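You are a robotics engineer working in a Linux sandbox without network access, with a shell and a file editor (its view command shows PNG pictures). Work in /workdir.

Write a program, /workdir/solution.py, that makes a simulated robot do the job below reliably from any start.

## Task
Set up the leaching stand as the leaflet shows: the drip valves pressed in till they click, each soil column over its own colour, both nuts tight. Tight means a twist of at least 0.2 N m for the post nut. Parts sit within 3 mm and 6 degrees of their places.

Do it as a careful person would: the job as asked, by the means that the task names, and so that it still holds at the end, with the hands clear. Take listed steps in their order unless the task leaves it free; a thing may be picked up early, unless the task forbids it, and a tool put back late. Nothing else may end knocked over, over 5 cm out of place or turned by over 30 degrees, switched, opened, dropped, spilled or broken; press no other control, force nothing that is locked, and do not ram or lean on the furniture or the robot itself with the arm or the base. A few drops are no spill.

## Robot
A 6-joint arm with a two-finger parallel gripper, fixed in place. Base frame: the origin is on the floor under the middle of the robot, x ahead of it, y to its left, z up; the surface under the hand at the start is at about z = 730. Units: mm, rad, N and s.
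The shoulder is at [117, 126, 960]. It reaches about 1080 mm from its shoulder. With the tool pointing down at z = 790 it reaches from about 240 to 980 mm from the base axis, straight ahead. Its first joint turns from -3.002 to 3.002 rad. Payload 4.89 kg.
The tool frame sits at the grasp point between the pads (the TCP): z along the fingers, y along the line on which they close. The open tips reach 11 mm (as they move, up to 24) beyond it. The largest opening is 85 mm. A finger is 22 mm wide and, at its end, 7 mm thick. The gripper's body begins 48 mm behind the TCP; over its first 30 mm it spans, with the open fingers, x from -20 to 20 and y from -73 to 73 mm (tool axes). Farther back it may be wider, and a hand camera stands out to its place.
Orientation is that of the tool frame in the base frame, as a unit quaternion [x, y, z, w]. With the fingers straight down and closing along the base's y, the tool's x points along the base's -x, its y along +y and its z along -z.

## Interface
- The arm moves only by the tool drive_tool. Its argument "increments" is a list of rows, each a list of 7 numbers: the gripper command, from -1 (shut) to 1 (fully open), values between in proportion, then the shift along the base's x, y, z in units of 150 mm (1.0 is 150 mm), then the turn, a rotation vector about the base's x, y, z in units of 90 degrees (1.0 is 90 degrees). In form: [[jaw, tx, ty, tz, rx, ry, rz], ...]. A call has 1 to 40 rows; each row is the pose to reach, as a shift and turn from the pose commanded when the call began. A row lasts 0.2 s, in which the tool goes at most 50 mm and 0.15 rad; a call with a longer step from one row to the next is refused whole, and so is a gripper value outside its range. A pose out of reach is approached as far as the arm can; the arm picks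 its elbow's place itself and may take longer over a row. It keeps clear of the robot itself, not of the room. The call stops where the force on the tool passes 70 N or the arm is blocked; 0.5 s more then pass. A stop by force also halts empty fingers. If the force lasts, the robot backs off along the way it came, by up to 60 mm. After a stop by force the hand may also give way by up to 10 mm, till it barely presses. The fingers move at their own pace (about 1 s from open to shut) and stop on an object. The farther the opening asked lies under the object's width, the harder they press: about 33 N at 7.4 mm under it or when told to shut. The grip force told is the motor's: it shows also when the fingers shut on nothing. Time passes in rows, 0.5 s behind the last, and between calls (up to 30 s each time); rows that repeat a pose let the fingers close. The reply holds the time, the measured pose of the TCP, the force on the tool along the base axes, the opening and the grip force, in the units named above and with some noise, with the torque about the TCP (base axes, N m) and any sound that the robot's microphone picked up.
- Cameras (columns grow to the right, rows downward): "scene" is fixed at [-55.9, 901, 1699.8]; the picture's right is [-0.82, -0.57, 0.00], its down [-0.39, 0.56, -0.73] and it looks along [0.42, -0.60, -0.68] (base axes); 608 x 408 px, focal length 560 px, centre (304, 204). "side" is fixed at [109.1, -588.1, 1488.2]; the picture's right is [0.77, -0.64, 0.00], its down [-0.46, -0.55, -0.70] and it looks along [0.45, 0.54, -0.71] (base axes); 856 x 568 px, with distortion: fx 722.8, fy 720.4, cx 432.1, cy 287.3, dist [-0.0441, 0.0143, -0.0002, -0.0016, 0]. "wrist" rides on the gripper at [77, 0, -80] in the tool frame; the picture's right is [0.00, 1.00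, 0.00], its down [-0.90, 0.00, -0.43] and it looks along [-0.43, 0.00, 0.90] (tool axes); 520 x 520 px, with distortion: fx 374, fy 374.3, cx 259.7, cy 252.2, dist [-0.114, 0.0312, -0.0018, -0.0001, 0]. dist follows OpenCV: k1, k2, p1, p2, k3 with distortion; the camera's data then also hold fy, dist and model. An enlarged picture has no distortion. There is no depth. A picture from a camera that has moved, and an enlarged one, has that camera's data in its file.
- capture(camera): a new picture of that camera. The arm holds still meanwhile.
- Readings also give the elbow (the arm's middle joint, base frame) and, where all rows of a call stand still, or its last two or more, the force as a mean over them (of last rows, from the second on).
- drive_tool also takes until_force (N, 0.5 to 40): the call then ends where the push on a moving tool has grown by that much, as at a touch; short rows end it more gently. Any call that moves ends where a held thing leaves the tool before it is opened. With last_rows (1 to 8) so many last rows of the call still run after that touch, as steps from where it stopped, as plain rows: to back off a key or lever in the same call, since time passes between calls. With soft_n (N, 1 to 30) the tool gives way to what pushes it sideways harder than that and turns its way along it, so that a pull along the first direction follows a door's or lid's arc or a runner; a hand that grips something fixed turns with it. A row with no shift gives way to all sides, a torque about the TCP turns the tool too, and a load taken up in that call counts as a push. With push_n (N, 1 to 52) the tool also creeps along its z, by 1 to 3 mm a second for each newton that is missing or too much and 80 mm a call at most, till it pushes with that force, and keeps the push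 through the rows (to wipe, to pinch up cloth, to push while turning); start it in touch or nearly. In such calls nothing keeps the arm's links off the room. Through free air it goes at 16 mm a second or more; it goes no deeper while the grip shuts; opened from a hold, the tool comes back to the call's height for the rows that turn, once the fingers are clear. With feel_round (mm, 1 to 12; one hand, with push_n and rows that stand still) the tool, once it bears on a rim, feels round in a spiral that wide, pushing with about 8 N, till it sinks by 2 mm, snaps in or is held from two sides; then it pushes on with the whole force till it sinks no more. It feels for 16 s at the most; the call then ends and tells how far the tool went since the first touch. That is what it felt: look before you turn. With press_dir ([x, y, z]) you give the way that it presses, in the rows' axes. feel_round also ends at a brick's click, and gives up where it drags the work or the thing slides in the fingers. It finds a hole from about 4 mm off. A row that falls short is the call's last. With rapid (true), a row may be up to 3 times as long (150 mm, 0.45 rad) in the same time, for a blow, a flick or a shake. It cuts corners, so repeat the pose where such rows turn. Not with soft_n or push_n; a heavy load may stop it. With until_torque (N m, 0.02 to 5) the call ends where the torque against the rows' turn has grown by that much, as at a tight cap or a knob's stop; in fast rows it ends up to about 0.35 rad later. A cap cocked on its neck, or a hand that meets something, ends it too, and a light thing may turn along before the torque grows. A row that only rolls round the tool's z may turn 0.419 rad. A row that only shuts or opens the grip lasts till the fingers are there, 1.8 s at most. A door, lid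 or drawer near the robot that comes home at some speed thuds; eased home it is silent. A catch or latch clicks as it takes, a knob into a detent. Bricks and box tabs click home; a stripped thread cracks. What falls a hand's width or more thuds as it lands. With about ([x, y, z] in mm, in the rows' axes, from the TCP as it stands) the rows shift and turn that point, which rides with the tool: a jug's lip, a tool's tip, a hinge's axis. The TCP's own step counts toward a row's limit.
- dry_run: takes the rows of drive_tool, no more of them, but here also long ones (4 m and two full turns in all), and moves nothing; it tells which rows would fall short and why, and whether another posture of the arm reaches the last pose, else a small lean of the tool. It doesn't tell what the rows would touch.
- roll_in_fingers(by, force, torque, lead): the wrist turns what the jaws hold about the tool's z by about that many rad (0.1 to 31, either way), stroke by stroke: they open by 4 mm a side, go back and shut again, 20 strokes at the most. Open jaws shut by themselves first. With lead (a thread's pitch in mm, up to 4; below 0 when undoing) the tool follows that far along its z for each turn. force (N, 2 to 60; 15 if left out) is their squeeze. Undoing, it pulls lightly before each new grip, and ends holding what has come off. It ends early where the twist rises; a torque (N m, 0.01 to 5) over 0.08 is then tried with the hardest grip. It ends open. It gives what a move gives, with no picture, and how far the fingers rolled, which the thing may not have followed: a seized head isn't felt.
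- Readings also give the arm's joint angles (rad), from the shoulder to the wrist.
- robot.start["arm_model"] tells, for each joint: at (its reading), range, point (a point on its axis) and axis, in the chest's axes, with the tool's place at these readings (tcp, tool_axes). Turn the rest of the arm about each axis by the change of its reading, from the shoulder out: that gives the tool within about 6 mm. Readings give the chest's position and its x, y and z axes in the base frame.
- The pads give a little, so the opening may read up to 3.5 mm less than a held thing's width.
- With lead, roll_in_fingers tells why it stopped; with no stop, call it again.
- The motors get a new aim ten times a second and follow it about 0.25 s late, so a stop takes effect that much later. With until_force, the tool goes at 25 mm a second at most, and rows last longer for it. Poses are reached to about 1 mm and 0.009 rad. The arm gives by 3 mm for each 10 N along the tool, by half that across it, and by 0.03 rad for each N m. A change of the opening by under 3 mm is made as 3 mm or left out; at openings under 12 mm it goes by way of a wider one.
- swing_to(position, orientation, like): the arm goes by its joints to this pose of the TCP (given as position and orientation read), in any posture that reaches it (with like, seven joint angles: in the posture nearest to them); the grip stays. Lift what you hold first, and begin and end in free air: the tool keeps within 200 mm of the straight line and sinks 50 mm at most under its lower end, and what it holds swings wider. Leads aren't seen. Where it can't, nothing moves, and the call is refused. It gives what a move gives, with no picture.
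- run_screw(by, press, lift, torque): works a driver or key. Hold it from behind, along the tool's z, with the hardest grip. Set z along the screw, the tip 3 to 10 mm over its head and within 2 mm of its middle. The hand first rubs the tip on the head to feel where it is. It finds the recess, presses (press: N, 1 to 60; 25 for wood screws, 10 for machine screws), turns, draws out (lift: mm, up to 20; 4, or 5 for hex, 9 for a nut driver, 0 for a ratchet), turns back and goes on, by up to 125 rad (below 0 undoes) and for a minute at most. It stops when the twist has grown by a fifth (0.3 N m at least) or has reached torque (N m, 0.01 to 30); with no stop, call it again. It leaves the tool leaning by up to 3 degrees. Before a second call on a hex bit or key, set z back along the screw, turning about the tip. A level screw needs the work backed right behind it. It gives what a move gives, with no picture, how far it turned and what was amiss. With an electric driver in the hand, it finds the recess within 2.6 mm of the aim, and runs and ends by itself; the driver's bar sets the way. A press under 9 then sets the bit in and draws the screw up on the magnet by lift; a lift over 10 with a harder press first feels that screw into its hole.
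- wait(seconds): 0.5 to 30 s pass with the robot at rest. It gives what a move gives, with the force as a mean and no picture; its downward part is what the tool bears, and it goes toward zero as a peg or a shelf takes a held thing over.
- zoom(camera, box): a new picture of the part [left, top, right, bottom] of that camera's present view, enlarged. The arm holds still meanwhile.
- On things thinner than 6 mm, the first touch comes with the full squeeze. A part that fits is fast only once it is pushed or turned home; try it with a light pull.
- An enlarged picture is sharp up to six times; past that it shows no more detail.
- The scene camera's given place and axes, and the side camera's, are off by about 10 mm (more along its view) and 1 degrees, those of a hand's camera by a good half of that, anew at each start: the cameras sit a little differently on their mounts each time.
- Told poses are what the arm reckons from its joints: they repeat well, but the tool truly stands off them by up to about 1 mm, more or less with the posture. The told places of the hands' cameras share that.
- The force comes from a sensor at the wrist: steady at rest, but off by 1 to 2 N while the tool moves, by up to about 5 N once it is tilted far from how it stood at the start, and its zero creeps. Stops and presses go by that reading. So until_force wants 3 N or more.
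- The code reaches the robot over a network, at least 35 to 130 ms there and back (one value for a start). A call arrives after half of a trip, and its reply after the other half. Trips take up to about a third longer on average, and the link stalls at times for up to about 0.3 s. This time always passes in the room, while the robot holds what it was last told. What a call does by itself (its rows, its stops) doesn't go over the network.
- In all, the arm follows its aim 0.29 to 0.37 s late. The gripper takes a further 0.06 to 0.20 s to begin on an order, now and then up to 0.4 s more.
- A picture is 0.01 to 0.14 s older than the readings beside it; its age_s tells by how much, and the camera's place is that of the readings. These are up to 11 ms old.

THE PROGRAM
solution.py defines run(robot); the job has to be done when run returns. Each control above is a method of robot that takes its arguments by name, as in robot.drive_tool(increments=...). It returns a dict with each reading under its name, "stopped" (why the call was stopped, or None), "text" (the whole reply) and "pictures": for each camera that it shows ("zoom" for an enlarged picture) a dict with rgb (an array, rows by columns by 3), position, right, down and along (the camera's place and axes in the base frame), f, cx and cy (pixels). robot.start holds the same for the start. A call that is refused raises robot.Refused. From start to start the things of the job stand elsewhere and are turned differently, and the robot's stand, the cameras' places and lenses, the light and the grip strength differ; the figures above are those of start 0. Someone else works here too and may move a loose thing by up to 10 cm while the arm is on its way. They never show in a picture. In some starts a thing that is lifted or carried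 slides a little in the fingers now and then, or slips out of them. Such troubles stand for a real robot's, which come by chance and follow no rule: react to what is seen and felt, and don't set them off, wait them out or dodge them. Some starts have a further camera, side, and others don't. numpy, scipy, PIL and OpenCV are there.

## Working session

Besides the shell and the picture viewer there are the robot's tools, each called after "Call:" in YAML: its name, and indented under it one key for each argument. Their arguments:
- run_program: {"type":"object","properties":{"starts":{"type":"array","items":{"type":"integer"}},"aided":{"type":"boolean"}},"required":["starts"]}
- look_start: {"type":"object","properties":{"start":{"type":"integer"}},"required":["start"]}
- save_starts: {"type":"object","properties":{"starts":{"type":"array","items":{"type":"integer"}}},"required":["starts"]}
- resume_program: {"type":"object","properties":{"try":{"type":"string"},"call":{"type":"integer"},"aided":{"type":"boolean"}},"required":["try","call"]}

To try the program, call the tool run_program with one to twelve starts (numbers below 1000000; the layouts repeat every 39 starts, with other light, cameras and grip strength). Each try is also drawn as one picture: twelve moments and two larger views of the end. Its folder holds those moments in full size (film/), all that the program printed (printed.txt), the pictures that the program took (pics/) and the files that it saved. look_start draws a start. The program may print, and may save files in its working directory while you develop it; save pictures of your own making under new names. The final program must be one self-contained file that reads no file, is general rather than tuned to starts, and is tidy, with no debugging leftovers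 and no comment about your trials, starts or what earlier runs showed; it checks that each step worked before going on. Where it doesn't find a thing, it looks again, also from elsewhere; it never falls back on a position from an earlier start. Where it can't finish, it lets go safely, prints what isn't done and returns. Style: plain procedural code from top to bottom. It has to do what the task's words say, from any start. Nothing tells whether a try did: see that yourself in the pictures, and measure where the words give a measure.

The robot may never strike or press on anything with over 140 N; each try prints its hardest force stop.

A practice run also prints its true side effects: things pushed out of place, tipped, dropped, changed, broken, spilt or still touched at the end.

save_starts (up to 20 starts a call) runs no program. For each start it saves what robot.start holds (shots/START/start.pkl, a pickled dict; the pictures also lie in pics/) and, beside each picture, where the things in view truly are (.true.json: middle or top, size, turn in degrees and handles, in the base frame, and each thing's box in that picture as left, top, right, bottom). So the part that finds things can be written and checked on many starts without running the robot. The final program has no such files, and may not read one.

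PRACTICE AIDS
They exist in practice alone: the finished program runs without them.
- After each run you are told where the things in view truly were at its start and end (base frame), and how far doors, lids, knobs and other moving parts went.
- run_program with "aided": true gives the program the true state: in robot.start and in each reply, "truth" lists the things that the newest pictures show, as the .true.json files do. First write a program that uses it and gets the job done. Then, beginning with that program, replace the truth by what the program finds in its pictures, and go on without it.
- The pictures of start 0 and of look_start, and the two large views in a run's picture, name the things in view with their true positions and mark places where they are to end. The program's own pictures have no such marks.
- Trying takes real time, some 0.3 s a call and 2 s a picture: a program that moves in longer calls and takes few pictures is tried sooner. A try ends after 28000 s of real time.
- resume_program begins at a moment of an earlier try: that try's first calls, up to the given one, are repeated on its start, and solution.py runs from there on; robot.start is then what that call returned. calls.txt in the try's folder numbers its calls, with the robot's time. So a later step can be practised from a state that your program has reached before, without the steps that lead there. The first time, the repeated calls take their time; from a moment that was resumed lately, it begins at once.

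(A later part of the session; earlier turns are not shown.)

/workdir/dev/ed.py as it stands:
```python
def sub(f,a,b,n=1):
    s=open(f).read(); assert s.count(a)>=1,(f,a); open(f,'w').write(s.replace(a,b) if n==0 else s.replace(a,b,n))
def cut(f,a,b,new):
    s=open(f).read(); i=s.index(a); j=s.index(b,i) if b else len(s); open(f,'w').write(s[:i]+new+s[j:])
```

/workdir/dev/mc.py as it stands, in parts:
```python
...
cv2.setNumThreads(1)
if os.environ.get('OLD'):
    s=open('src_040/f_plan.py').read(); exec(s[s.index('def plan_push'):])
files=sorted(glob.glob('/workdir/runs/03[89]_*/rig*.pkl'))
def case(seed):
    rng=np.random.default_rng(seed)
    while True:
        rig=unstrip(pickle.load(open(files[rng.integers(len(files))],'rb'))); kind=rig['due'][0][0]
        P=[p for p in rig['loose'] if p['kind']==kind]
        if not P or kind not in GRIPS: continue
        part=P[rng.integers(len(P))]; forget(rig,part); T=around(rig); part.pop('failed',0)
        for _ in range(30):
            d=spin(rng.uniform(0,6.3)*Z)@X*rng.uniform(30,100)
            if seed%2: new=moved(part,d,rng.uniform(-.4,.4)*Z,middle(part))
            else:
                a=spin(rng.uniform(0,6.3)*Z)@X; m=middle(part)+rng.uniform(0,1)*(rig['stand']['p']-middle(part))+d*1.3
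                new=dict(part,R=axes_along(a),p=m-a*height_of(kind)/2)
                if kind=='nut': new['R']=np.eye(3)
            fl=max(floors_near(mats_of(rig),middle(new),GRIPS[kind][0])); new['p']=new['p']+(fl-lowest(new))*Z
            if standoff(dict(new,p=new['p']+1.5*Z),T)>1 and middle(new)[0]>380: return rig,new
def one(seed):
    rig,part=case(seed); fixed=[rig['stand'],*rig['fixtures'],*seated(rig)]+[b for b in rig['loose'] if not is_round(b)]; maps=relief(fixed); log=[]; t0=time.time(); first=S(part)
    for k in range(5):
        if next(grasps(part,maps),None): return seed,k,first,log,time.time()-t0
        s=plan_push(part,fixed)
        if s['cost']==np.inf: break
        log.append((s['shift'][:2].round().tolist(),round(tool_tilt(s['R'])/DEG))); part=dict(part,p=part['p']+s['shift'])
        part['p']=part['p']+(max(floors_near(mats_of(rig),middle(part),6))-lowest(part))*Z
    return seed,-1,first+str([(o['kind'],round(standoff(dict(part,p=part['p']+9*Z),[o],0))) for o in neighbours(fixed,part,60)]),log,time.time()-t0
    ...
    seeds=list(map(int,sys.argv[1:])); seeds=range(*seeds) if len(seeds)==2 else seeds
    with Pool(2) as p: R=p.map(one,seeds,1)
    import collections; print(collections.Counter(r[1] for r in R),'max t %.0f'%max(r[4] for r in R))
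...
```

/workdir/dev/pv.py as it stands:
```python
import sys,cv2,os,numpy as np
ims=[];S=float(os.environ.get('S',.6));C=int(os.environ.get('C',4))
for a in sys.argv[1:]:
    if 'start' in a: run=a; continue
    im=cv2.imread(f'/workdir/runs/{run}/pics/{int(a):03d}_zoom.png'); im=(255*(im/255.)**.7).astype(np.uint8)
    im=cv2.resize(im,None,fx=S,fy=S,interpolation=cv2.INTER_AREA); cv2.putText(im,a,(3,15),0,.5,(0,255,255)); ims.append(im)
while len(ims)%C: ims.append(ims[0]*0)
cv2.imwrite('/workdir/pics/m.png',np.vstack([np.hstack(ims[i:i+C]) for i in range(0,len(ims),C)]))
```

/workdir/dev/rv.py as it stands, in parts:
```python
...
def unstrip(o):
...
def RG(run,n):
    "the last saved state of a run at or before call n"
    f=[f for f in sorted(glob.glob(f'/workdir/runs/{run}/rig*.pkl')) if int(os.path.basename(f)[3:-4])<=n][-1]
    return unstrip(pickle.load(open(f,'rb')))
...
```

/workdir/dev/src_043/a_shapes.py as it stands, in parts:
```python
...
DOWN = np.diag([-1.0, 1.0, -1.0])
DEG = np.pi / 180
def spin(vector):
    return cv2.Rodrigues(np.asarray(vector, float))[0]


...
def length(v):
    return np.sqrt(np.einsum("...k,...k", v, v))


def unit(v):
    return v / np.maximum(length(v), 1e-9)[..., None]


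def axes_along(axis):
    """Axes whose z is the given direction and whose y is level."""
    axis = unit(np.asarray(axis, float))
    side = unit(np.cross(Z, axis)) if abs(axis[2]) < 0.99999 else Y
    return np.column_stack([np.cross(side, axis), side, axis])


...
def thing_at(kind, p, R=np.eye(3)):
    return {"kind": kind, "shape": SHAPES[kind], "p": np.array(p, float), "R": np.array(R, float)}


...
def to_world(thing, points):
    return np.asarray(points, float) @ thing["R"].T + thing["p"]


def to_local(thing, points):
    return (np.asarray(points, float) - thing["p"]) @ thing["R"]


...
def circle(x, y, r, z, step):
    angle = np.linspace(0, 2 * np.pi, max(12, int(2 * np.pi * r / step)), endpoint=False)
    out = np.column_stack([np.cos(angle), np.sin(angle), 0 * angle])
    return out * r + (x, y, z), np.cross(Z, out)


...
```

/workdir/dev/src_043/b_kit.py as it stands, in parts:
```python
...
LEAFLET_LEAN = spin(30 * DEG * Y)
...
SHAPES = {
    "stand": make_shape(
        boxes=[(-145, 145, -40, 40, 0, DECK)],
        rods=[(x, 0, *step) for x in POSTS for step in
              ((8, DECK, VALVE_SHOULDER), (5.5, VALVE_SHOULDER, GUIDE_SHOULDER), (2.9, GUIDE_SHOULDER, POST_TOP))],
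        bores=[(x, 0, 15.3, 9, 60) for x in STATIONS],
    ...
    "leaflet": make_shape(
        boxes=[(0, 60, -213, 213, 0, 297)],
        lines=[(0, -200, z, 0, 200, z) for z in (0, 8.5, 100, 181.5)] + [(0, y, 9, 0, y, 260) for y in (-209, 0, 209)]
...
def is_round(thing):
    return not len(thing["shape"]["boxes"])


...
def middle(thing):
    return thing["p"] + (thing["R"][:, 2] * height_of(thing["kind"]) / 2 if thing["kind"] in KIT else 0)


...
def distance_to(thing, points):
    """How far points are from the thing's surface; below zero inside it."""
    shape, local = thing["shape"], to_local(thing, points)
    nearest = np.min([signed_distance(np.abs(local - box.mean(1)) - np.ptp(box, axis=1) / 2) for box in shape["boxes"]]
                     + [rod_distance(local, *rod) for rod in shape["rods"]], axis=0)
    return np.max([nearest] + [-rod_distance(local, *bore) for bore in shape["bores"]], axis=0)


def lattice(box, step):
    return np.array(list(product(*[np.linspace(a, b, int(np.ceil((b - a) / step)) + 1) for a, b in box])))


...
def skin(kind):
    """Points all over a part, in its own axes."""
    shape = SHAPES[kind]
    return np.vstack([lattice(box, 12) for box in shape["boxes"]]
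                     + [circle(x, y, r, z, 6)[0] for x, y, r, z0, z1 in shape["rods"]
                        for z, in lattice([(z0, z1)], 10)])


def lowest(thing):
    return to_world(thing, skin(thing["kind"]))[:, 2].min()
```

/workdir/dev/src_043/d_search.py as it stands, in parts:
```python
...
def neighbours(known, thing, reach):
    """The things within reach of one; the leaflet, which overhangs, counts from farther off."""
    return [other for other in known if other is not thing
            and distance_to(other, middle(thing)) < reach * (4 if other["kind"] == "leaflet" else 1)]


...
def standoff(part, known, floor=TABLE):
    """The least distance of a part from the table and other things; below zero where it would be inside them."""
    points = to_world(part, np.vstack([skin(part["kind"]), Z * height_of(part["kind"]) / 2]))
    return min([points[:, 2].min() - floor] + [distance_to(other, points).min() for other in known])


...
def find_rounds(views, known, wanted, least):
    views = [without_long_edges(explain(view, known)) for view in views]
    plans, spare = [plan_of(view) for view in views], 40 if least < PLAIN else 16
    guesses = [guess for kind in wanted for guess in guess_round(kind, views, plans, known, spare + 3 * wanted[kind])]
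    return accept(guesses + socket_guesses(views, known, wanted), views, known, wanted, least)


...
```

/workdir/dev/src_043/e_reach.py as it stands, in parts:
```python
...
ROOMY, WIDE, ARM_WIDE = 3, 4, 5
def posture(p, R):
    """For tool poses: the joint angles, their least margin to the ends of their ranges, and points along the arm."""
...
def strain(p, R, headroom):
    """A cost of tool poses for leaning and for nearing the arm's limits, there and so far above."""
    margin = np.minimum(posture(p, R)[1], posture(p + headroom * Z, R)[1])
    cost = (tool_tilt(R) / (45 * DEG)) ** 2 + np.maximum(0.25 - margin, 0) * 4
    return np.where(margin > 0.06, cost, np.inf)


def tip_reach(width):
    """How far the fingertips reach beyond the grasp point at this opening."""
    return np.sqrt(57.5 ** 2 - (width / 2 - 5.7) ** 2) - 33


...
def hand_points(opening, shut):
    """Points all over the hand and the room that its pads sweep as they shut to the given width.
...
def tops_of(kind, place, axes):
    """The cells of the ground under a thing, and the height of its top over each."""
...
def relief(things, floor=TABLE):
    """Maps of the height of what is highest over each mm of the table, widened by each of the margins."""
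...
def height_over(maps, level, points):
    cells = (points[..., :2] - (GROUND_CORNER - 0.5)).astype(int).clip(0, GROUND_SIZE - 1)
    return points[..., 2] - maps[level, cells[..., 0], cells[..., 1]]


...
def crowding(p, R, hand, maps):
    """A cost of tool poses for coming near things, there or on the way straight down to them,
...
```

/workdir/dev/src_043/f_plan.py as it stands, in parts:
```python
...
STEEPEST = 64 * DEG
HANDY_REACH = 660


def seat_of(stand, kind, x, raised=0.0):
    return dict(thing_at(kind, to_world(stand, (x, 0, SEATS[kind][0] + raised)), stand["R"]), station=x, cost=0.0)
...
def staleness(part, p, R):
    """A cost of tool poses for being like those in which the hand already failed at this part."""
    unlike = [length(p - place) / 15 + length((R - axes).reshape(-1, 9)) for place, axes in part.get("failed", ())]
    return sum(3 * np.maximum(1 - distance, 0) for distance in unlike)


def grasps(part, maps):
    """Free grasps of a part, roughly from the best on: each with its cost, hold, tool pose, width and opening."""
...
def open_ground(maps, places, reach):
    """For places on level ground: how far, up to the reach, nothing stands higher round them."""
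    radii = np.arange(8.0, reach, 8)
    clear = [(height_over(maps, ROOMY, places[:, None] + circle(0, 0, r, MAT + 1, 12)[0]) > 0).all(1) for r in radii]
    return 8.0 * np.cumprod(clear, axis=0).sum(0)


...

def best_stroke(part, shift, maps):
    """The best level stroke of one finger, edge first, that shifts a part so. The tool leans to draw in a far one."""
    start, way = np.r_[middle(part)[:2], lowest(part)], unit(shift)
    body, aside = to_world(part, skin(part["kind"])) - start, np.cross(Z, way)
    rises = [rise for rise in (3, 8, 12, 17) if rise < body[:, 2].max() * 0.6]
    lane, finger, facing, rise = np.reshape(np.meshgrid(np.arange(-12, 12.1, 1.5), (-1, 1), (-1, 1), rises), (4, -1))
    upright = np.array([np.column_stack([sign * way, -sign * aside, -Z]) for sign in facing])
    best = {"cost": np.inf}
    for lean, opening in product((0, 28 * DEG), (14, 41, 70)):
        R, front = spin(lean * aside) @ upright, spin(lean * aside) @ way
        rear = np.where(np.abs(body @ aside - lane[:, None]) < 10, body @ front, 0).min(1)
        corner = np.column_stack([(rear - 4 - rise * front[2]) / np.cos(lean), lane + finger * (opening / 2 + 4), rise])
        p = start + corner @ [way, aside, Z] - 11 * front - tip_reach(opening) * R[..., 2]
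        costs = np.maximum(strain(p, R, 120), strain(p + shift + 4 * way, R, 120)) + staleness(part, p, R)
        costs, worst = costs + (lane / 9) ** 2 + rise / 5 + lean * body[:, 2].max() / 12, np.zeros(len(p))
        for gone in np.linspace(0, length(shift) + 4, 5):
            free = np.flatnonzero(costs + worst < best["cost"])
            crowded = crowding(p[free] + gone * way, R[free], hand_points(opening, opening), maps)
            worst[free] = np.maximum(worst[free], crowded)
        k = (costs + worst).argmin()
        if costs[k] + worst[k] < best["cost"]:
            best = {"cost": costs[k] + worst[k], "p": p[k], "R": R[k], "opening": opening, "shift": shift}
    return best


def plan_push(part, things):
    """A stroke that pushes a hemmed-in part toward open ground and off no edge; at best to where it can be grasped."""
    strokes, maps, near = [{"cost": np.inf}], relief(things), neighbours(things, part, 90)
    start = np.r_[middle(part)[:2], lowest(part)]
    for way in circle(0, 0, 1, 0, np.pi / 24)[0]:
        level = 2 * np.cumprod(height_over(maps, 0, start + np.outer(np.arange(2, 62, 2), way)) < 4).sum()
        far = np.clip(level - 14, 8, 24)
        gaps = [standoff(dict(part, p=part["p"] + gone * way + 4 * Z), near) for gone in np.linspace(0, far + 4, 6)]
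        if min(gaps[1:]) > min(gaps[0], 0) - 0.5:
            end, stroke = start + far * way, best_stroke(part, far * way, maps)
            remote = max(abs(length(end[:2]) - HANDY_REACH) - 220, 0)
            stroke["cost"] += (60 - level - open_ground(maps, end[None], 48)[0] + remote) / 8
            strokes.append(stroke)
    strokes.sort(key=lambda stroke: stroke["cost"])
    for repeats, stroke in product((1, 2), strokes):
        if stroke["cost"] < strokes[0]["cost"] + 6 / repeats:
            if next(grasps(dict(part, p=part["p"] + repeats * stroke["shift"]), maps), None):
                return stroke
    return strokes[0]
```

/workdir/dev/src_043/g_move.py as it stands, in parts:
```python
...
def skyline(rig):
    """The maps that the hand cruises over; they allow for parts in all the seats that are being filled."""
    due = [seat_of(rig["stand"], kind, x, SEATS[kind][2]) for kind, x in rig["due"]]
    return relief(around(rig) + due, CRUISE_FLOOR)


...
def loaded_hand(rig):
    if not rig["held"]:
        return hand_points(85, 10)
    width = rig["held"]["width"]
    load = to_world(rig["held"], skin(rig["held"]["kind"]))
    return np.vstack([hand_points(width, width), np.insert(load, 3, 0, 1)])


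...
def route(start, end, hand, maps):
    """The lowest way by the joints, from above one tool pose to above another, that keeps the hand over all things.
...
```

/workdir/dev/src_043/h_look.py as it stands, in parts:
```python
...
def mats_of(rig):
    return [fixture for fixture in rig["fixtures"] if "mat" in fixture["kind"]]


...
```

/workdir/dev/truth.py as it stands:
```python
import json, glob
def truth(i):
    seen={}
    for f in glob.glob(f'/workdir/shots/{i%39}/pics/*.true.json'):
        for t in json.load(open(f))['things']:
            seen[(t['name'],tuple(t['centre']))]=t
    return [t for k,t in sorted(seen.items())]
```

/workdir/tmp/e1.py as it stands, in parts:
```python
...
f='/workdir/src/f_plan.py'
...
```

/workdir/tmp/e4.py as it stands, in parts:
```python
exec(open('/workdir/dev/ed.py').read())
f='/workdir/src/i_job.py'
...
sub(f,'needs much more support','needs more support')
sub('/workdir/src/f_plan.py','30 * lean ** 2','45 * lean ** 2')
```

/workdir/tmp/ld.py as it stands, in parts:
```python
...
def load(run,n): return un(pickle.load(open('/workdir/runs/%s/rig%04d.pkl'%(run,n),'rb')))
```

View /workdir/pics/m.png

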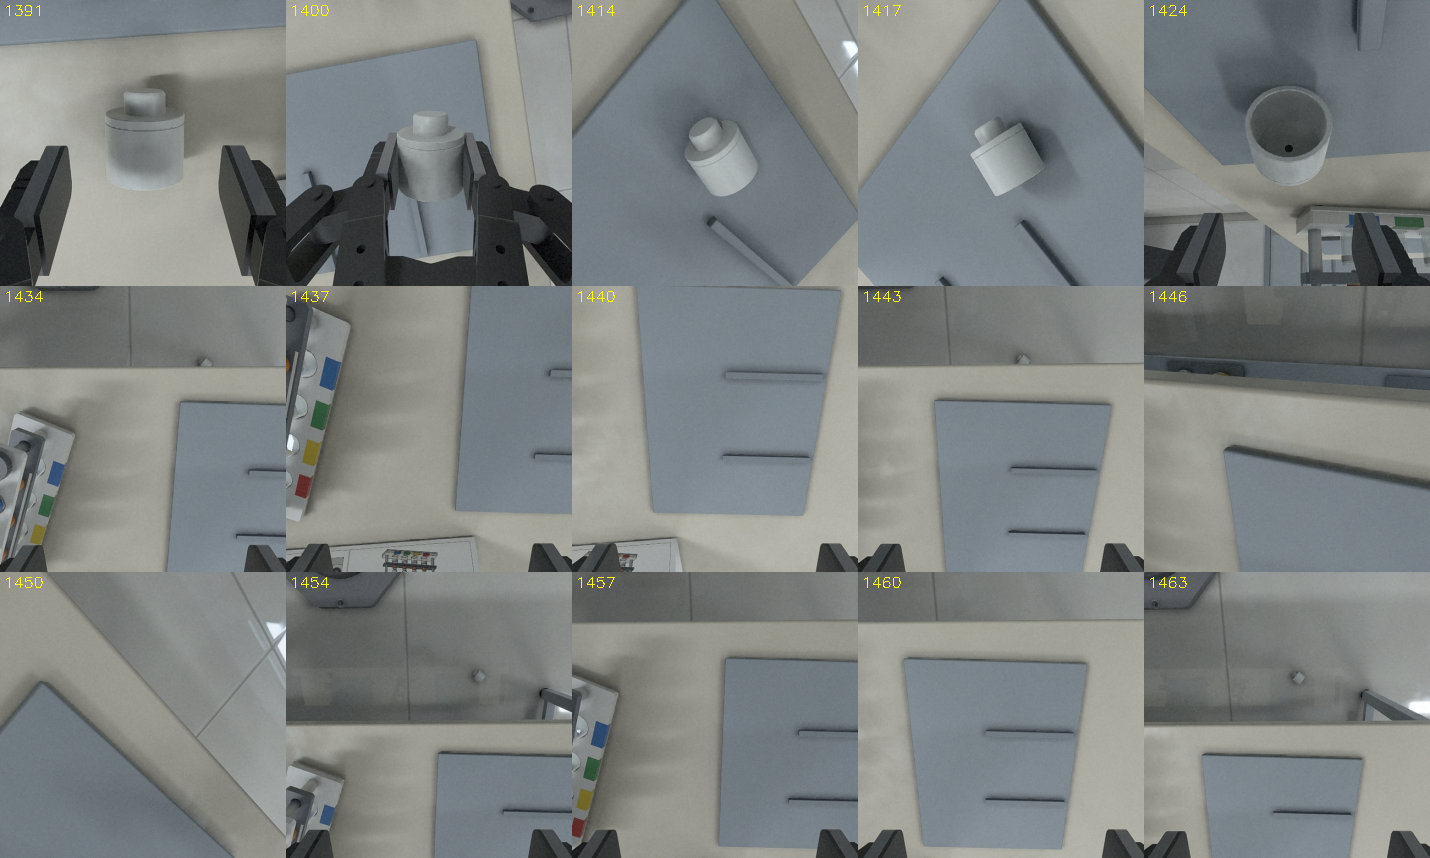

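```bash
cd /workdir; cat dev/rv.py | head -40; cat > dev/t218.py <<'E'
from rv import *
import lib
run='042_start140'
n=min(int(os.path.basename(f)[3:-4]) for f in glob.glob(f'/workdir/runs/{run}/rig*.pkl'))
rig=RG(run,n); L=[f for f in rig['fixtures'] if f['kind']=='leaflet'][0]
print(L['p'],L['R'].round(2))
F=dict(L,R=L['R']@LEAFLET_LEAN.T)
print('vial in leaflet ground frame',to_local(F,(959,293,745)))
E
cd dev; python t218.py; cd ..; python - <<'E'
import cv2,numpy as np,glob
a=cv2.imread(sorted(glob.glob('/workdir/runs/044_start218/film/*'))[-1]); print(a.shape)
h,w=a.shape[:2]; a=cv2.resize(a[int(.08*h):int(.56*h),int(.2*w):int(.55*w)],(600,560),interpolation=cv2.INTER_CUBIC)
b=cv2.imread('/workdir/start0/pics/000_side.png'); b=cv2.resize(b,(844,560))
cv2.imwrite('/workdir/pics/m.png',np.hstack([a,b]))
E
```

```text
from lib import *
def unstrip(o):
    if isinstance(o,dict):
        d={k:unstrip(v) if k!='shape' else v for k,v in o.items()}
        if d.get('kind') in SHAPES: d['shape']=SHAPES[d['kind']]
        if 'taken_at' in d and 'width' not in d: d['width']=grip_width(d['kind'])
        if 'taken_at' in d and 'down' not in d and abs(d['p']).max()<200: d['down']=d['R']@d['taken_at'][1].T@-Z
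        return d
    if isinstance(o,list): return [unstrip(v) for v in o]
    return o
def RV(run,a,b=None):
    "views of a run between two call numbers, each with rig and truth"
    out=[]
    for f in sorted(glob.glob(f'/workdir/runs/{run}/v*.pkl')):
        n=int(os.path.basename(f)[1:-4])
        if a<=n<=(b or a):
            d=unstrip(pickle.load(open(f,'rb'))); v=d['view']; A=v['told_axes']
            w=make_view(dict(rgb=cv2.imdecode(v['rgb'],1),f=v['f'],cx=v['centre'][0],cy=v['centre'][1],position=v['told_eye'],right=A[:,0],down=A[:,1],along=A[:,2]),d['rig']['error'])
            out.append(dict(w,veils=v['veils'],white=v['white'],rig=d['rig'],truth=d['truth'],n=n))
    return out
def show(views,cols=4,s=0.6,marks=True):
    ims=[]
    for v in views:
        r=v['rig']; T=around(r)+([carried(r)] if r['held'] else []) if marks else []
        im=overlay(v,T,s,T); cv2.putText(im,str(v['n']),(3,15),0,.5,(0,255,255)); ims.append(im)
    tile(ims,min(cols,len(ims)))
if __name__=='__main__':
    V=[]
    for a in sys.argv[1:]:
        if 'start' in a: run=a
        else: V+=RV(run,*map(int,a.split('-')))
    show(V,int(os.environ.get('C',4)),float(os.environ.get('S',.6)),os.environ.get('M','1')=='1')
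def RG(run,n):
    "the last saved state of a run at or before call n"
    f=[f for f in sorted(glob.glob(f'/workdir/runs/{run}/rig*.pkl')) if int(os.path.basename(f)[3:-4])<=n][-1]
    return unstrip(pickle.load(open(f,'rb')))
def PV(run,ns,rig,width=85):
    "views rebuilt from the pictures of a run without trace"
    import json
    out=[]
[804.39  50.29 731.  ] [[ 0.86 -0.07  0.5 ]
 [ 0.06  1.    0.04]
 [-0.5   0.    0.87]]
vial in leaflet ground frame [172.02 230.7   14.  ]
(400, 640, 3)
```

View /workdir/pics/m.png

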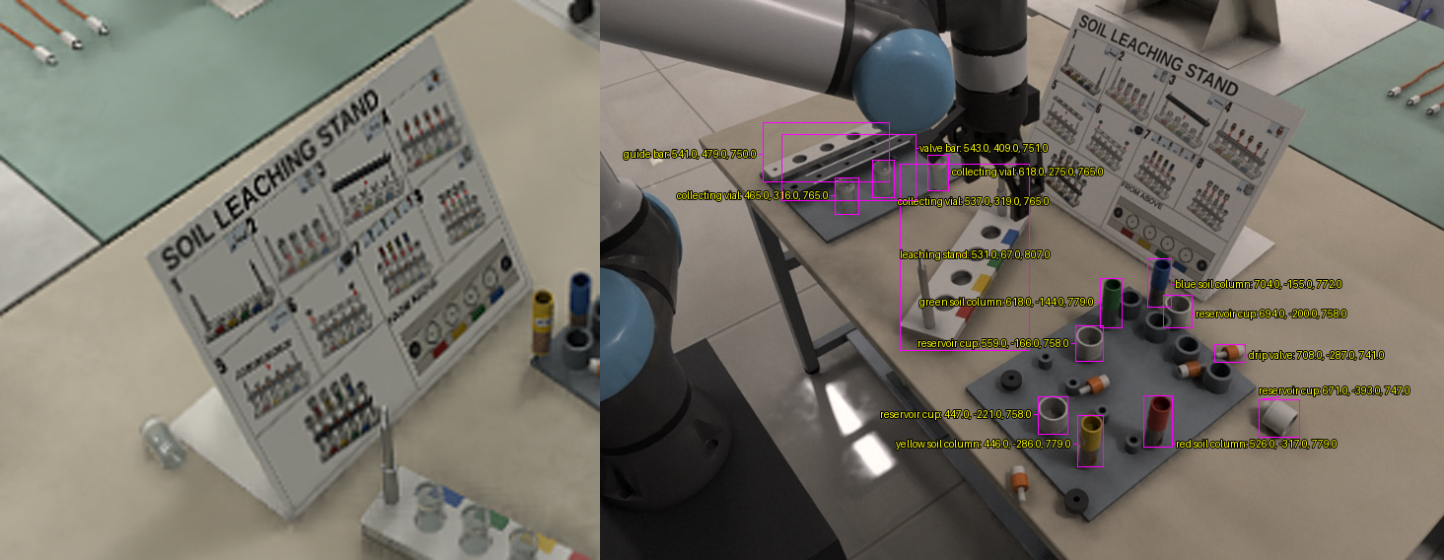

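```bash
cd /workdir; cat >> dev/t218.py <<'E'
V=PV('044_start218',[349,353],dict(rig,error=np.zeros(6)))
fixed=[rig['stand'],*rig['fixtures']]
part=find_rounds(V,fixed,{'vial':1},.2)[0]; print(S(part))
part=dict(part,R=axes_along(part['R'][:,2]*(1,1,0))); part['p']=np.array([959,293,745.])-27.5*part['R'][:,2]
pickle.dump((rig,part),open('c218.pkl','wb'))
for thick in (60,8):
    SHAPES['leaflet']['boxes'][0,0,1]=thick; skin.cache_clear(); tops_of.cache_clear()
    maps=relief(fixed); t0=time.time()
    print(thick,'grasp',bool(next(grasps(part,maps),None)),round(time.time()-t0))
    print([(int(np.arctan2(w[1],w[0])/DEG),round(c,1)) for w in circle(0,0,1,0,np.pi/24)[0] for c in [best_stroke(part,24*w,maps)['cost']] if c<99],round(time.time()-t0))
E
cd dev; python t218.py; cat ed.py; head -12 lib.py
```

```text
[804.39  50.29 731.  ] [[ 0.86 -0.07  0.5 ]
 [ 0.06  1.    0.04]
 [-0.5   0.    0.87]]
vial in leaflet ground frame [172.02 230.7   14.  ]
<vial [960.  291.1 743.6] ax[ 98 -19  -4] m0.36 s0.40>
60 grasp False 0
[] 3
8 grasp False 0
[] 3
def sub(f,a,b,n=1):
    s=open(f).read(); assert s.count(a)>=1,(f,a); open(f,'w').write(s.replace(a,b) if n==0 else s.replace(a,b,n))
def cut(f,a,b,new):
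    s=open(f).read(); i=s.index(a); j=s.index(b,i) if b else len(s); open(f,'w').write(s[:i]+new+s[j:])
import glob,pickle,sys,time,os
sys.path.insert(0,'/workdir/dev')
from truth import truth
exec(compile(''.join(open(f).read() for f in sorted(glob.glob('/workdir/src/*.py'))),'/workdir/dev/all.py','exec'))
open('/workdir/dev/all.py','w').write(''.join(open(f).read() for f in sorted(glob.glob('/workdir/src/*.py'))))
np.set_printoptions(precision=2,suppress=True,linewidth=170)
def overlay(view,things,s=1,others=(),g=0.7,crop=None,size=480):
    im=(255*(view['rgb'][:,:,::-1]/255.)**g).astype(np.uint8)
    o=np.zeros(2)
    if crop is not None:
        c,d=project(view,crop[0]); h=crop[1]*view['f']/d; s=size/(2*h); o=c-h
        im=cv2.warpAffine(im,np.array([[s,0,-o[0]*s],[0,s,-o[1]*s]]),(size,size),flags=cv2.INTER_CUBIC)
```

```bash
cd /workdir; python - <<'E'
exec(open('dev/ed.py').read())
cut('src/f_plan.py','def best_stroke','def plan_push','''def best_stroke(part, shift, maps, leans):
    """The best level stroke of one finger, edge first, that shifts a part so, with the tool in one of the leans."""
    start, way = np.r_[middle(part)[:2], lowest(part)], unit(shift)
    body, aside = to_world(part, skin(part["kind"])) - start, np.cross(Z, way)
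    rises = [rise for rise in (3, 8, 12, 17) if rise < body[:, 2].max() * 0.6]
    lane, finger, facing, rise = np.reshape(np.meshgrid(np.arange(-12, 12.1, 1.5), (-1, 1), (-1, 1), rises), (4, -1))
    upright = np.array([np.column_stack([sign * way, -sign * aside, -Z]) for sign in facing])
    best = {"cost": np.inf}
    for (ahead, sideways), opening in product(np.radians(leans), (14, 41, 70)):
        lean = spin(ahead * aside) @ spin(sideways * way)
        R, front = lean @ upright, lean @ way
        rear = np.where(np.abs(body @ aside - lane[:, None]) < 10, body @ front, 0).min(1)
        corner = np.column_stack([(rear - 4 - rise * front[2]) / np.cos(ahead), lane, rise]) @ [way, aside, Z]
        p = start + corner + np.outer(finger, (opening / 2 + 4) * lean @ aside) - 11 * front
        p -= tip_reach(opening) * R[..., 2]
        costs = np.maximum(strain(p, R, 120), strain(p + shift + 4 * way, R, 120)) + staleness(part, p, R)
        costs, worst = costs + (lane / 9) ** 2 + rise / 5 + ahead * body[:, 2].max() / 12, np.zeros(len(p))
        for gone in np.linspace(0, length(shift) + 4, 5):
            free = np.flatnonzero(costs + worst < best["cost"])
            if len(free):
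                crowded = crowding(p[free] + gone * way, R[free], hand_points(opening, opening), maps)
                worst[free] = np.maximum(worst[free], crowded)
        k = (costs + worst).argmin()
        if costs[k] + worst[k] < best["cost"]:
            best = {"cost": costs[k] + worst[k], "p": p[k], "R": R[k], "opening": opening, "shift": shift}
    return best


''')
E
cat > dev/t218b.py <<'E'
from rv import *
rig,part=pickle.load(open('c218.pkl','rb')); rig=unstrip(rig); part=unstrip(part); fixed=[rig['stand'],*rig['fixtures']]
for thick in (60,8):
    SHAPES['leaflet']['boxes'][0,0,1]=thick; skin.cache_clear(); tops_of.cache_clear(); maps=relief(fixed)
    for ln in product((0,28,45),(0,-22,22,-40,40)):
        t0=time.time()
        r=[(int(round(np.arctan2(w[1],w[0])/DEG)),round(float(c),1)) for w in circle(0,0,1,0,np.pi/12)[0] for c in [best_stroke(part,24*w,maps,[ln])['cost']] if c<99]
        if r: print(thick,ln,r,round(time.time()-t0,1))
E
cd dev; time python t218b.py
```

```text
real	0m8.772s
user	0m8.700s
sys	0m0.242s
```

```bash
cd /workdir/dev; cat > t218c.py <<'E'
from rv import *
rig,part=pickle.load(open('c218.pkl','rb')); rig=unstrip(rig); part=unstrip(part); fixed=[rig['stand'],*rig['fixtures']]
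SHAPES['leaflet']['boxes'][0,0,1]=8; skin.cache_clear(); tops_of.cache_clear(); maps=relief(fixed)
for tip in ((1000,297,740),(970,295,738)):
  print(tip)
  for tilt in (10,20,30,40,50,60):
    row=[]
    for az in range(90,271,30):
        R=np.array([spin(tilt*DEG*np.cross(Z,spin(az*DEG*Z)@X))@spin(y*DEG*Z)@DOWN for y in range(0,360,15)]); p=np.array(tip)-22*R[...,2]
        m=min(posture(p,R)[1].max(),posture(p+120*Z,R)[1].max())
        arm=(height_over(maps,ARM_WIDE,posture(p,R)[2]).min(1)-64).max()
        true=distance_to(fixed[1] if fixed[1]['kind']=='leaflet' else [f for f in fixed if f['kind']=='leaflet'][0],posture(p,R)[2][0]).min()
        row.append('az%d m%.2f a%d d%d'%(az,m,arm,true) if m>0 else '-')
    print(tilt,' | '.join(row))
E
python t218c.py
```

```text
(1000, 297, 740)
10 - | - | - | - | - | - | -
20 - | - | - | az180 m0.06 a-72 d33 | az210 m0.09 a-80 d14 | - | -
30 - | - | az150 m0.05 a-46 d66 | az180 m0.40 a-75 d55 | az210 m0.43 a-83 d37 | az240 m0.18 a-98 d-1 | -
40 - | - | az150 m0.25 a-48 d65 | az180 m0.53 a-70 d74 | az210 m0.56 a-88 d53 | az240 m0.39 a-119 d3 | -
50 - | - | az150 m0.29 a-65 d55 | az180 m0.50 a-115 d81 | az210 m0.53 a-138 d62 | az240 m0.46 a-149 d3 | -
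60 - | - | az150 m0.24 a-105 d36 | az180 m0.44 a-163 d66 | az210 m0.46 a-190 d64 | az240 m0.35 a-180 d-2 | -
(970, 295, 738)
10 - | - | - | - | - | - | -
20 - | - | az150 m0.10 a-50 d77 | az180 m0.35 a-66 d53 | az210 m0.37 a-66 d39 | az240 m0.18 a-76 d12 | -
30 - | - | az150 m0.34 a1 d90 | az180 m0.59 a-31 d78 | az210 m0.62 a-56 d62 | az240 m0.43 a-93 d23 | -
40 - | - | az150 m0.47 a-58 d89 | az180 m0.60 a-72 d97 | az210 m0.62 a-90 d78 | az240 m0.57 a-111 d28 | -
50 - | - | az150 m0.46 a-82 d80 | az180 m0.56 a-117 d105 | az210 m0.58 a-140 d87 | az240 m0.49 a-124 d28 | -
60 - | - | az150 m0.37 a-97 d60 | az180 m0.49 a-165 d91 | az210 m0.51 a-192 d89 | az240 m0.34 a-136 d22 | az270 m0.01 a-182 d16
```

```bash
cd /workdir; python - <<'E'
import cv2,numpy as np,glob
F=sorted(glob.glob('/workdir/runs/044_start218/film/*'))[:3]; T=[]
for f in F:
    a=cv2.imread(f); T.append(cv2.resize(a[150:300,140:320],(432,360),interpolation=cv2.INTER_CUBIC))
cv2.imwrite('/workdir/pics/m.png',np.hstack(T))
E
cat > dev/mc2.py <<'E'
import os
os.environ['OMP_NUM_THREADS']='1'; os.environ['OPENBLAS_NUM_THREADS']='1'
from rv import *
for f in sorted(glob.glob('/workdir/runs/042_*'))+sorted(glob.glob('/workdir/runs/039_*')):
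    run=os.path.basename(f); n=min(int(os.path.basename(g)[3:-4]) for g in glob.glob(f+'/rig*.pkl')); rig=RG(run,n)
    L=[x for x in rig['fixtures'] if x['kind']=='leaflet'][0]; F=dict(L,R=L['R']@LEAFLET_LEAN.T)
    near=[(p['kind'],to_local(F,middle(p))[:2].round().astype(int).tolist()) for p in rig['loose'] if is_round(p) and to_local(F,middle(p))[0]>-40 and abs(to_local(F,middle(p))[1])<310]
    print(run[9:],L['p'][:2].round(),near)
E
cd dev; python mc2.py
```

```text
136 [856. 114.] [('cup', [-35, -271]), ('vial', [-9, 244])]
137 [752. 151.] []
140 [804.  50.] [('vial', [-31, 231])]
150 [864.  50.] []
151 [899. 209.] [('valve', [-12, -305])]
152 [965.  77.] []
153 [866.  54.] [('column', [-30, -212]), ('column', [-36, -304])]
154 [888.  91.] [('valve', [-22, -222])]
155 [864. 114.] []
156 [747.  15.] []
80 [964. 144.] []
84 [790.  45.] [('cup', [0, -229])]
86 [896. -61.] [('column', [-37, -296]), ('column', [16, -237])]
88 [762.  69.] []
89 [863. 105.] []
90 [892. 120.] [('valve', [-9, -215])]
91 [817. -20.] []
93 [905. 128.] [('valve', [-19, -296])]
95 [806.  67.] []
96 [855.  19.] []
```

View /workdir/pics/m.png

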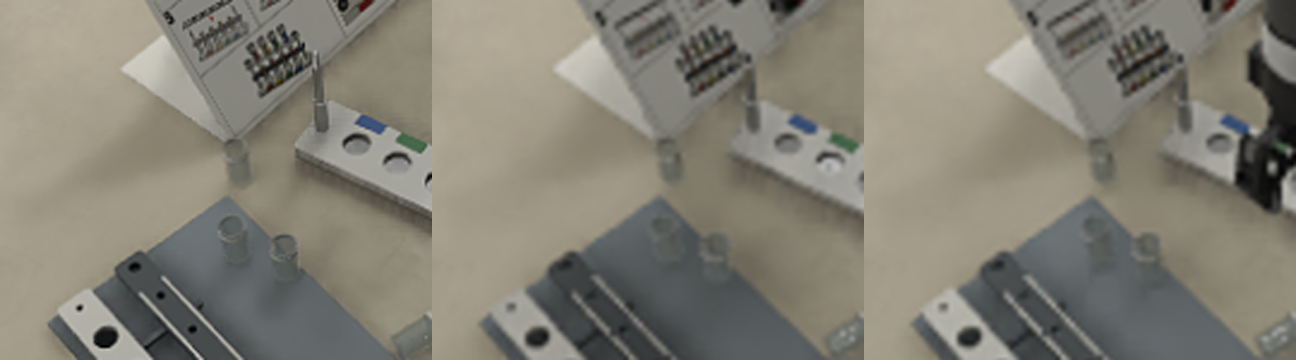

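```bash
cd /workdir; S=.55 C=5 python dev/pv.py 044_start218 186 195 201 238 241 262 265 269 282 286; sed -n '158,171p;208,215p;234,243p' runs/044_start218/calls.txt | awk '{printf "%s:%.1f%s ", $1, $2-p, ($4=="zoom"?"z":""); p=$2}'; ls runs/044_start218/pics | awk -F_ '$1>=265 && $1<=280' | tr '\n' ' '
```

```text
158:239.6z 159:5.1 160:1.9 161:1.9 162:1.8 163:1.6 164:1.6 165:1.1 166:0.1z 167:2.6 168:1.0 169:2.2 170:1.1 171:0.0z 208:51.9z 209:1.5 210:1.4 211:1.5 212:1.7 213:1.9 214:1.1 215:0.0z 234:35.1z 235:5.1 236:1.8 237:1.9 238:1.9 239:1.7 240:0.9 241:2.0 242:1.1 243:0.1z 265_zoom.json 265_zoom.png 269_zoom.json 269_zoom.png 279_zoom.json 279_zoom.png 
```

View /workdir/pics/m.png

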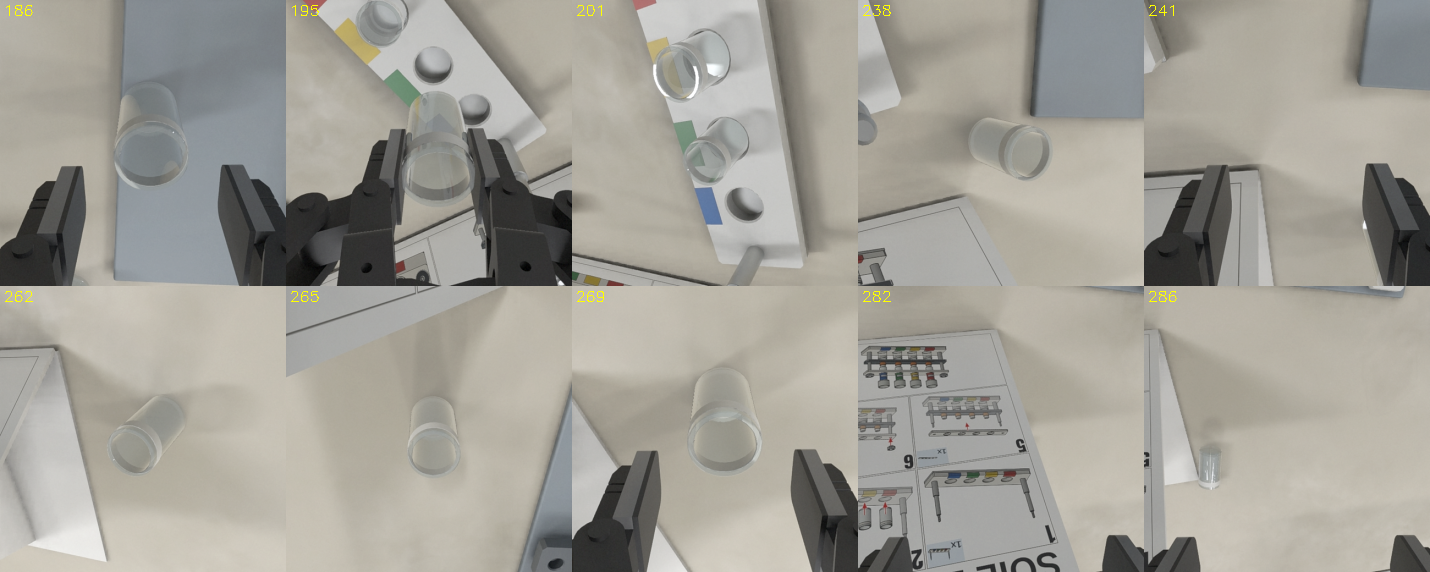

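```bash
cd /workdir; cat > tmp/slips2.py <<'E'
import glob,re,numpy as np
num=lambda s:np.array(s.split(),float)
out=[]
for f in sorted(glob.glob('runs/0[234]*_*/trace.txt')):
    kind=lost=None
    for l in open(f):
        m=re.search(r'pick  <([a-z ]+) \[([^\]]*)\]',l)
        if m: kind,p0=m[1],num(m[2])
        elif kind and 'left the tool' in l: lost=num(re.search(r'\. \[([^\]]*)\]',l)[1])
        elif lost is not None:
            m=re.search(r'(?:new|confirm) <'+kind+r' \[([^\]]*)\]',l)
            if m:
                q=num(m[1]); d=(lost-p0)[:2]; t=np.clip((q-p0)[:2]@d/max(d@d,1e-6),0,1)
                out.append((kind,int(lost[2]-p0[2]),int(np.linalg.norm(d)),int(np.linalg.norm((q-p0)[:2]-t*d)),int(np.linalg.norm((q-p0)[:2])))); lost=None
print('kind rise carried off-path from-pick'); print(sorted(out,key=lambda o:o[3]))
E
python tmp/slips2.py
```

```text
kind rise carried off-path from-pick
[('guide bar', 113, 3, 0, 0), ('guide bar', 113, 9, 1, 1), ('valve bar', 39, 0, 1, 1), ('valve bar', 40, 0, 4, 4), ('valve', 58, 672, 23, 650), ('valve', 208, 25, 26, 26), ('column', 275, 555, 27, 485), ('valve', 129, 195, 28, 89), ('column', 168, 87, 34, 106), ('nut', 160, 259, 38, 284), ('column', 181, 205, 39, 179), ('column', 125, 526, 42, 104), ('nut', 119, 0, 42, 43), ('valve', 133, 166, 43, 209), ('guide bar', 134, 45, 45, 45), ('valve', 119, 590, 48, 621), ('vial', 130, 276, 52, 143), ('column', 64, 579, 55, 589), ('nut', 139, 98, 64, 90), ('column', 260, 329, 65, 190), ('cup', 198, 134, 69, 69), ('vial', 162, 0, 74, 74), ('vial', 95, 203, 76, 81), ('vial', 125, 0, 81, 81), ('valve', 127, 307, 99, 407), ('vial', 204, 88, 116, 125), ('vial', 102, 290, 179, 204), ('valve', 143, 13, 219, 233), ('valve', 143, 13, 236, 250)]
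```

```bash
cd /workdir; python - <<'E'
exec(open('dev/ed.py').read())
sub('src/b_kit.py','boxes=[(0, 60, -213, 213, 0, 297)]','boxes=[(0, 10, -213, 213, 0, 297)]')
cut('src/f_plan.py','def plan_push',None,'''def push_strokes(part, maps, near, leans):
    """Free strokes that push a part away from the near things and off no edge; those toward open ground first."""
    strokes, start = [], np.r_[middle(part)[:2], lowest(part)]
    for way in circle(0, 0, 1, 0, np.pi / 24)[0]:
        level = 2 * np.cumprod(height_over(maps, 0, start + np.outer(np.arange(2, 62, 2), way)) < 4).sum()
        far = np.clip(level - 14, 8, 24)
        gaps = [standoff(dict(part, p=part["p"] + gone * way + 4 * Z), near) for gone in np.linspace(0, far + 4, 6)]
        if min(gaps[1:]) > min(gaps[0], 0) - 0.5:
            end, stroke = start + far * way, best_stroke(part, far * way, maps, leans)
            remote = max(abs(length(end[:2]) - HANDY_REACH) - 220, 0)
            stroke["cost"] += (60 - level - open_ground(maps, end[None], 48)[0] + remote) / 8
            strokes.append(stroke)
    return sorted((stroke for stroke in strokes if stroke["cost"] < np.inf), key=lambda stroke: stroke["cost"])


def plan_push(part, things):
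    """A stroke for a hemmed-in part, at best to where it can be grasped. The tool leans no more than that needs."""
    maps, cheapest = relief(things), []
    for leans in PUSH_LEANS:
        strokes = push_strokes(part, maps, neighbours(things, part, 90), leans)
        cheapest += strokes[:1]
        for repeats, stroke in product((1, 2), strokes):
            if stroke["cost"] < strokes[0]["cost"] + 6 / repeats:
                if next(grasps(dict(part, p=part["p"] + repeats * stroke["shift"]), maps), None):
                    return stroke
    return min(cheapest, key=lambda stroke: stroke["cost"], default={"cost": np.inf})


''')
sub('src/f_plan.py','HANDY_REACH = 660\n','''HANDY_REACH = 660
# The degrees by which a pushing tool may lean along its stroke and across it: as a rule, and at need.
PUSH_LEANS = ([(0, 0), (28, 0)], [(45, 0), *product((0, 28, 45), (-22, 22)), *product((0, 28), (-40, 40))])
''')
s=open('dev/mc.py').read()
s=s.replace("if os.environ.get('OLD'):\n    s=open('src_040/f_plan.py').read(); exec(s[s.index('def plan_push'):])\n","")
s=s.replace("rng.uniform(30,100)","rng.uniform(60,170)").replace("if seed%2: new","if 0: new").replace("+rng.uniform(0,1)*(rig['stand']['p']-middle(part))+d*1.3","+d")
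s=s.replace("def one(seed):\n    rig,part=case(seed);","def thick(t,leans):\n    SHAPES['leaflet']['boxes'][0,0,1]=t; skin.cache_clear(); tops_of.cache_clear(); lib.PUSH_LEANS=leans\ndef both(seed):\n    thick(10,PUSH_LEANS); c=case(seed); thick(60,PUSH_LEANS[:1]); a=one(seed,c)\n    if a[1]>=0: return a,a\n    thick(10,PUSH_LEANS); L=[x for x in c[0]['fixtures'] if x['kind']=='leaflet'][0]\n    return a,one(seed,c)+(to_local(dict(L,R=L['R']@LEAFLET_LEAN.T),middle(c[1]))[:2].round(),)\ndef one(seed,c):\n    rig,part=c;")
s=s[:s.index("    with Pool(2)")]+'''    with Pool(2) as p: R=p.map(both,seeds,1)
    import collections
    for k in (0,1): print(collections.Counter(r[k][1] for r in R),'max t %.0f'%max(r[k][4] for r in R))
    for a,r in R:
        if a[1]<0: print(r[0],r[1],r[2][:r[2].index(' m')],r[5],r[3])
'''
open('dev/mc3.py','w').write(s)
E
cd dev; time timeout 400 python mc3.py 0 700
```

```text
Counter({0: 671, -1: 24, 1: 5}) max t 20
Counter({0: 671, -1: 13, 1: 10, 2: 6}) max t 22
92 2 <column [1010.1 -127.9  742. ] ax[98 22  0] [  85. -240.] [([-24.0, -3.0], 45), ([-24.0, -3.0], 28)]
117 -1 <valve [929.1  12.1 740. ] ax[-64  76   0] [  48. -193.] []
157 2 <column [811.9  14.5 742. ] ax[98 18  0] [-151.  -27.] [([-19.0, -15.0], 35), ([-21.0, -12.0], 0)]
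168 -1 <valve [874.7 -36.8 740. ] ax[ 36 -93   0] [  90. -177.] []
200 1 <column [1052.2 -250.6  742. ] ax[75 66  0] [  65. -313.] [([-15.0, 19.0], 47)]
201 -1 <column [ 949.3 -186.   742. ] ax[ -3 100   0] [  66. -181.] []
215 2 <valve [1021.  -117.3  740. ] ax[ 61 -79   0] [ 138. -233.] [([-23.0, -6.0], 49), ([-23.0, -6.0], 49)]
233 -1 <column [1035.5  -74.1  742. ] ax[100   8   0] [  63. -133.] []
276 -1 <column [ 994.6 -263.6  742. ] ax[ 62 -78   0] [ 102. -201.] []
282 -1 <valve [952.6  29.5 740. ] ax[-24 -97   0] [ 57. -92.] []
323 -1 <valve [1000.6 -187.6  740. ] ax[72 69  0] [ 116. -175.] []
338 1 <column [1007.  -358.8  742. ] ax[-78 -62   0] [ -35. -504.] [([-15.0, 19.0], 35)]
356 2 <valve [1018.6 -169.7  740. ] ax[100   6   0] [  39. -229.] [([-24.0, -3.0], 49), ([-24.0, 0.0], 49)]
408 2 <column [1071.3 -198.   742. ] ax[-95  31   0] [  88. -264.] [([-0.0, -24.0], 47), ([-6.0, -23.0], 47)]
429 -1 <column [1083.5 -150.5  742. ] ax[ 78 -62   0] [ 104. -214.] []
456 1 <column [1020.4 -197.2  742. ] ax[-34  94   0] [  37. -258.] [([-23.0, -6.0], 45)]
531 1 <column [1003.8 -373.2  742. ] ax[ 27 -96   0] [ -40. -517.] [([-24.0, 3.0], 45)]
553 -1 <column [ 965.2 -203.6  742. ] ax[-50 -87   0] [  71. -141.] []
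595 -1 <cup [ 893.9 -238.6  748. ] ax[  -5 -100    0] [ 106. -207.] [([-23.0, 6.0], 47)]
653 -1 <valve [1006.9  -77.8  740. ] ax[-64 -77   0] [ 142. -174.] []
662 1 <valve [551.3 -64.6 740. ] ax[-86  50   0] [-232. -217.] [([-24.0, -3.0], 49)]
669 -1 <valve [988.9 -68.3 740. ] ax[62 78  0] [ 102. -187.] []
678 -1 <column [1066.8 -296.6  742. ] ax[93 38  0] [ 174. -232.] []
688 2 <column [1047.3 -184.5  742. ] ax[-100    9    0] [  66. -246.] [([-21.0, 12.0], 35), ([-24.0, 3.0], 49)]
real	5m11.133s
user	9m15.078s
sys	0m49.398s
```

```bash
cd /workdir/dev; sed 's/thick(10,PUSH_LEANS); L=/thick(60,PUSH_LEANS); L=/' mc3.py > mc4.py; time timeout 200 python mc4.py 92 157 200 215 338 356 408 456 531 662 688 | cut -c1-60 | head -14; cat > t_path.py <<'E'
import os
os.environ['OMP_NUM_THREADS']='1'; os.environ['OPENBLAS_NUM_THREADS']='1'
from rv import *
from multiprocessing import Pool
def one(run):
    out=[]; prev=None
    for f in sorted(glob.glob(run+'/v*.pkl')):
        r=unstrip(pickle.load(open(f,'rb'))['rig'])
        if r['held'] and prev and not prev['held']:
            w=route((middle(thing_at(r['held']['kind'],*r['held']['taken_at']))-prev['R']@middle(r['held'])+25*Z,prev['R']),(r['p'],r['R']),loaded_hand(r),skyline(r))
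            front=min(to_world(m,lattice(m['shape']['boxes'][0],400))[:,0].min() for m in mats_of(r))
            if w: x=w[0][:,0]-front; out.append((min(x[0],x[-1]),x.min(),w[0][0,2]-730,w[0][:,2].max()-730))
            else: out.append((-999,)*4)
        prev=r
    return out
with Pool(2) as p: R=np.vstack(p.map(one,sorted(glob.glob('/workdir/runs/042_*'))[:6]))
print(len(R),'hub',(R[:,0]==-999).sum(),'dips',R[R[:,0]-R[:,1]>10].round().tolist()); print(np.percentile(R[:,2],(10,50,90,100)))
E
time python t_path.py
```

```text
Counter({-1: 11}) max t 21
Counter({2: 6, 1: 5}) max t 14
92 2 <column [1010.1 -127.9  742. ] ax[98 22  0] [  85. -240
157 2 <column [811.9  14.5 742. ] ax[98 18  0] [-151.  -27.]
200 1 <column [1052.2 -250.6  742. ] ax[75 66  0] [  65. -31
215 2 <valve [1021.  -117.3  740. ] ax[ 61 -79   0] [ 138. -
338 1 <column [1007.  -358.8  742. ] ax[-78 -62   0] [ -35. 
356 2 <valve [1018.6 -169.7  740. ] ax[100   6   0] [  39. -
408 2 <column [1071.3 -198.   742. ] ax[-95  31   0] [  88. 
456 1 <column [1020.4 -197.2  742. ] ax[-34  94   0] [  37. 
531 1 <column [1003.8 -373.2  742. ] ax[ 27 -96   0] [ -40. 
662 1 <valve [551.3 -64.6 740. ] ax[-86  50   0] [-232. -217
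688 2 <column [1047.3 -184.5  742. ] ax[-100    9    0] [  6
140 hub 0 dips [[234.0, 203.0, 154.0, 199.0], [65.0, 52.0, 173.0, 198.0]]
[135.79 152.53 192.81 247.19]
real	1m13.999s
user	2m10.111s
sys	0m5.324s

real	0m12.962s
user	0m20.530s
sys	0m2.440s
```

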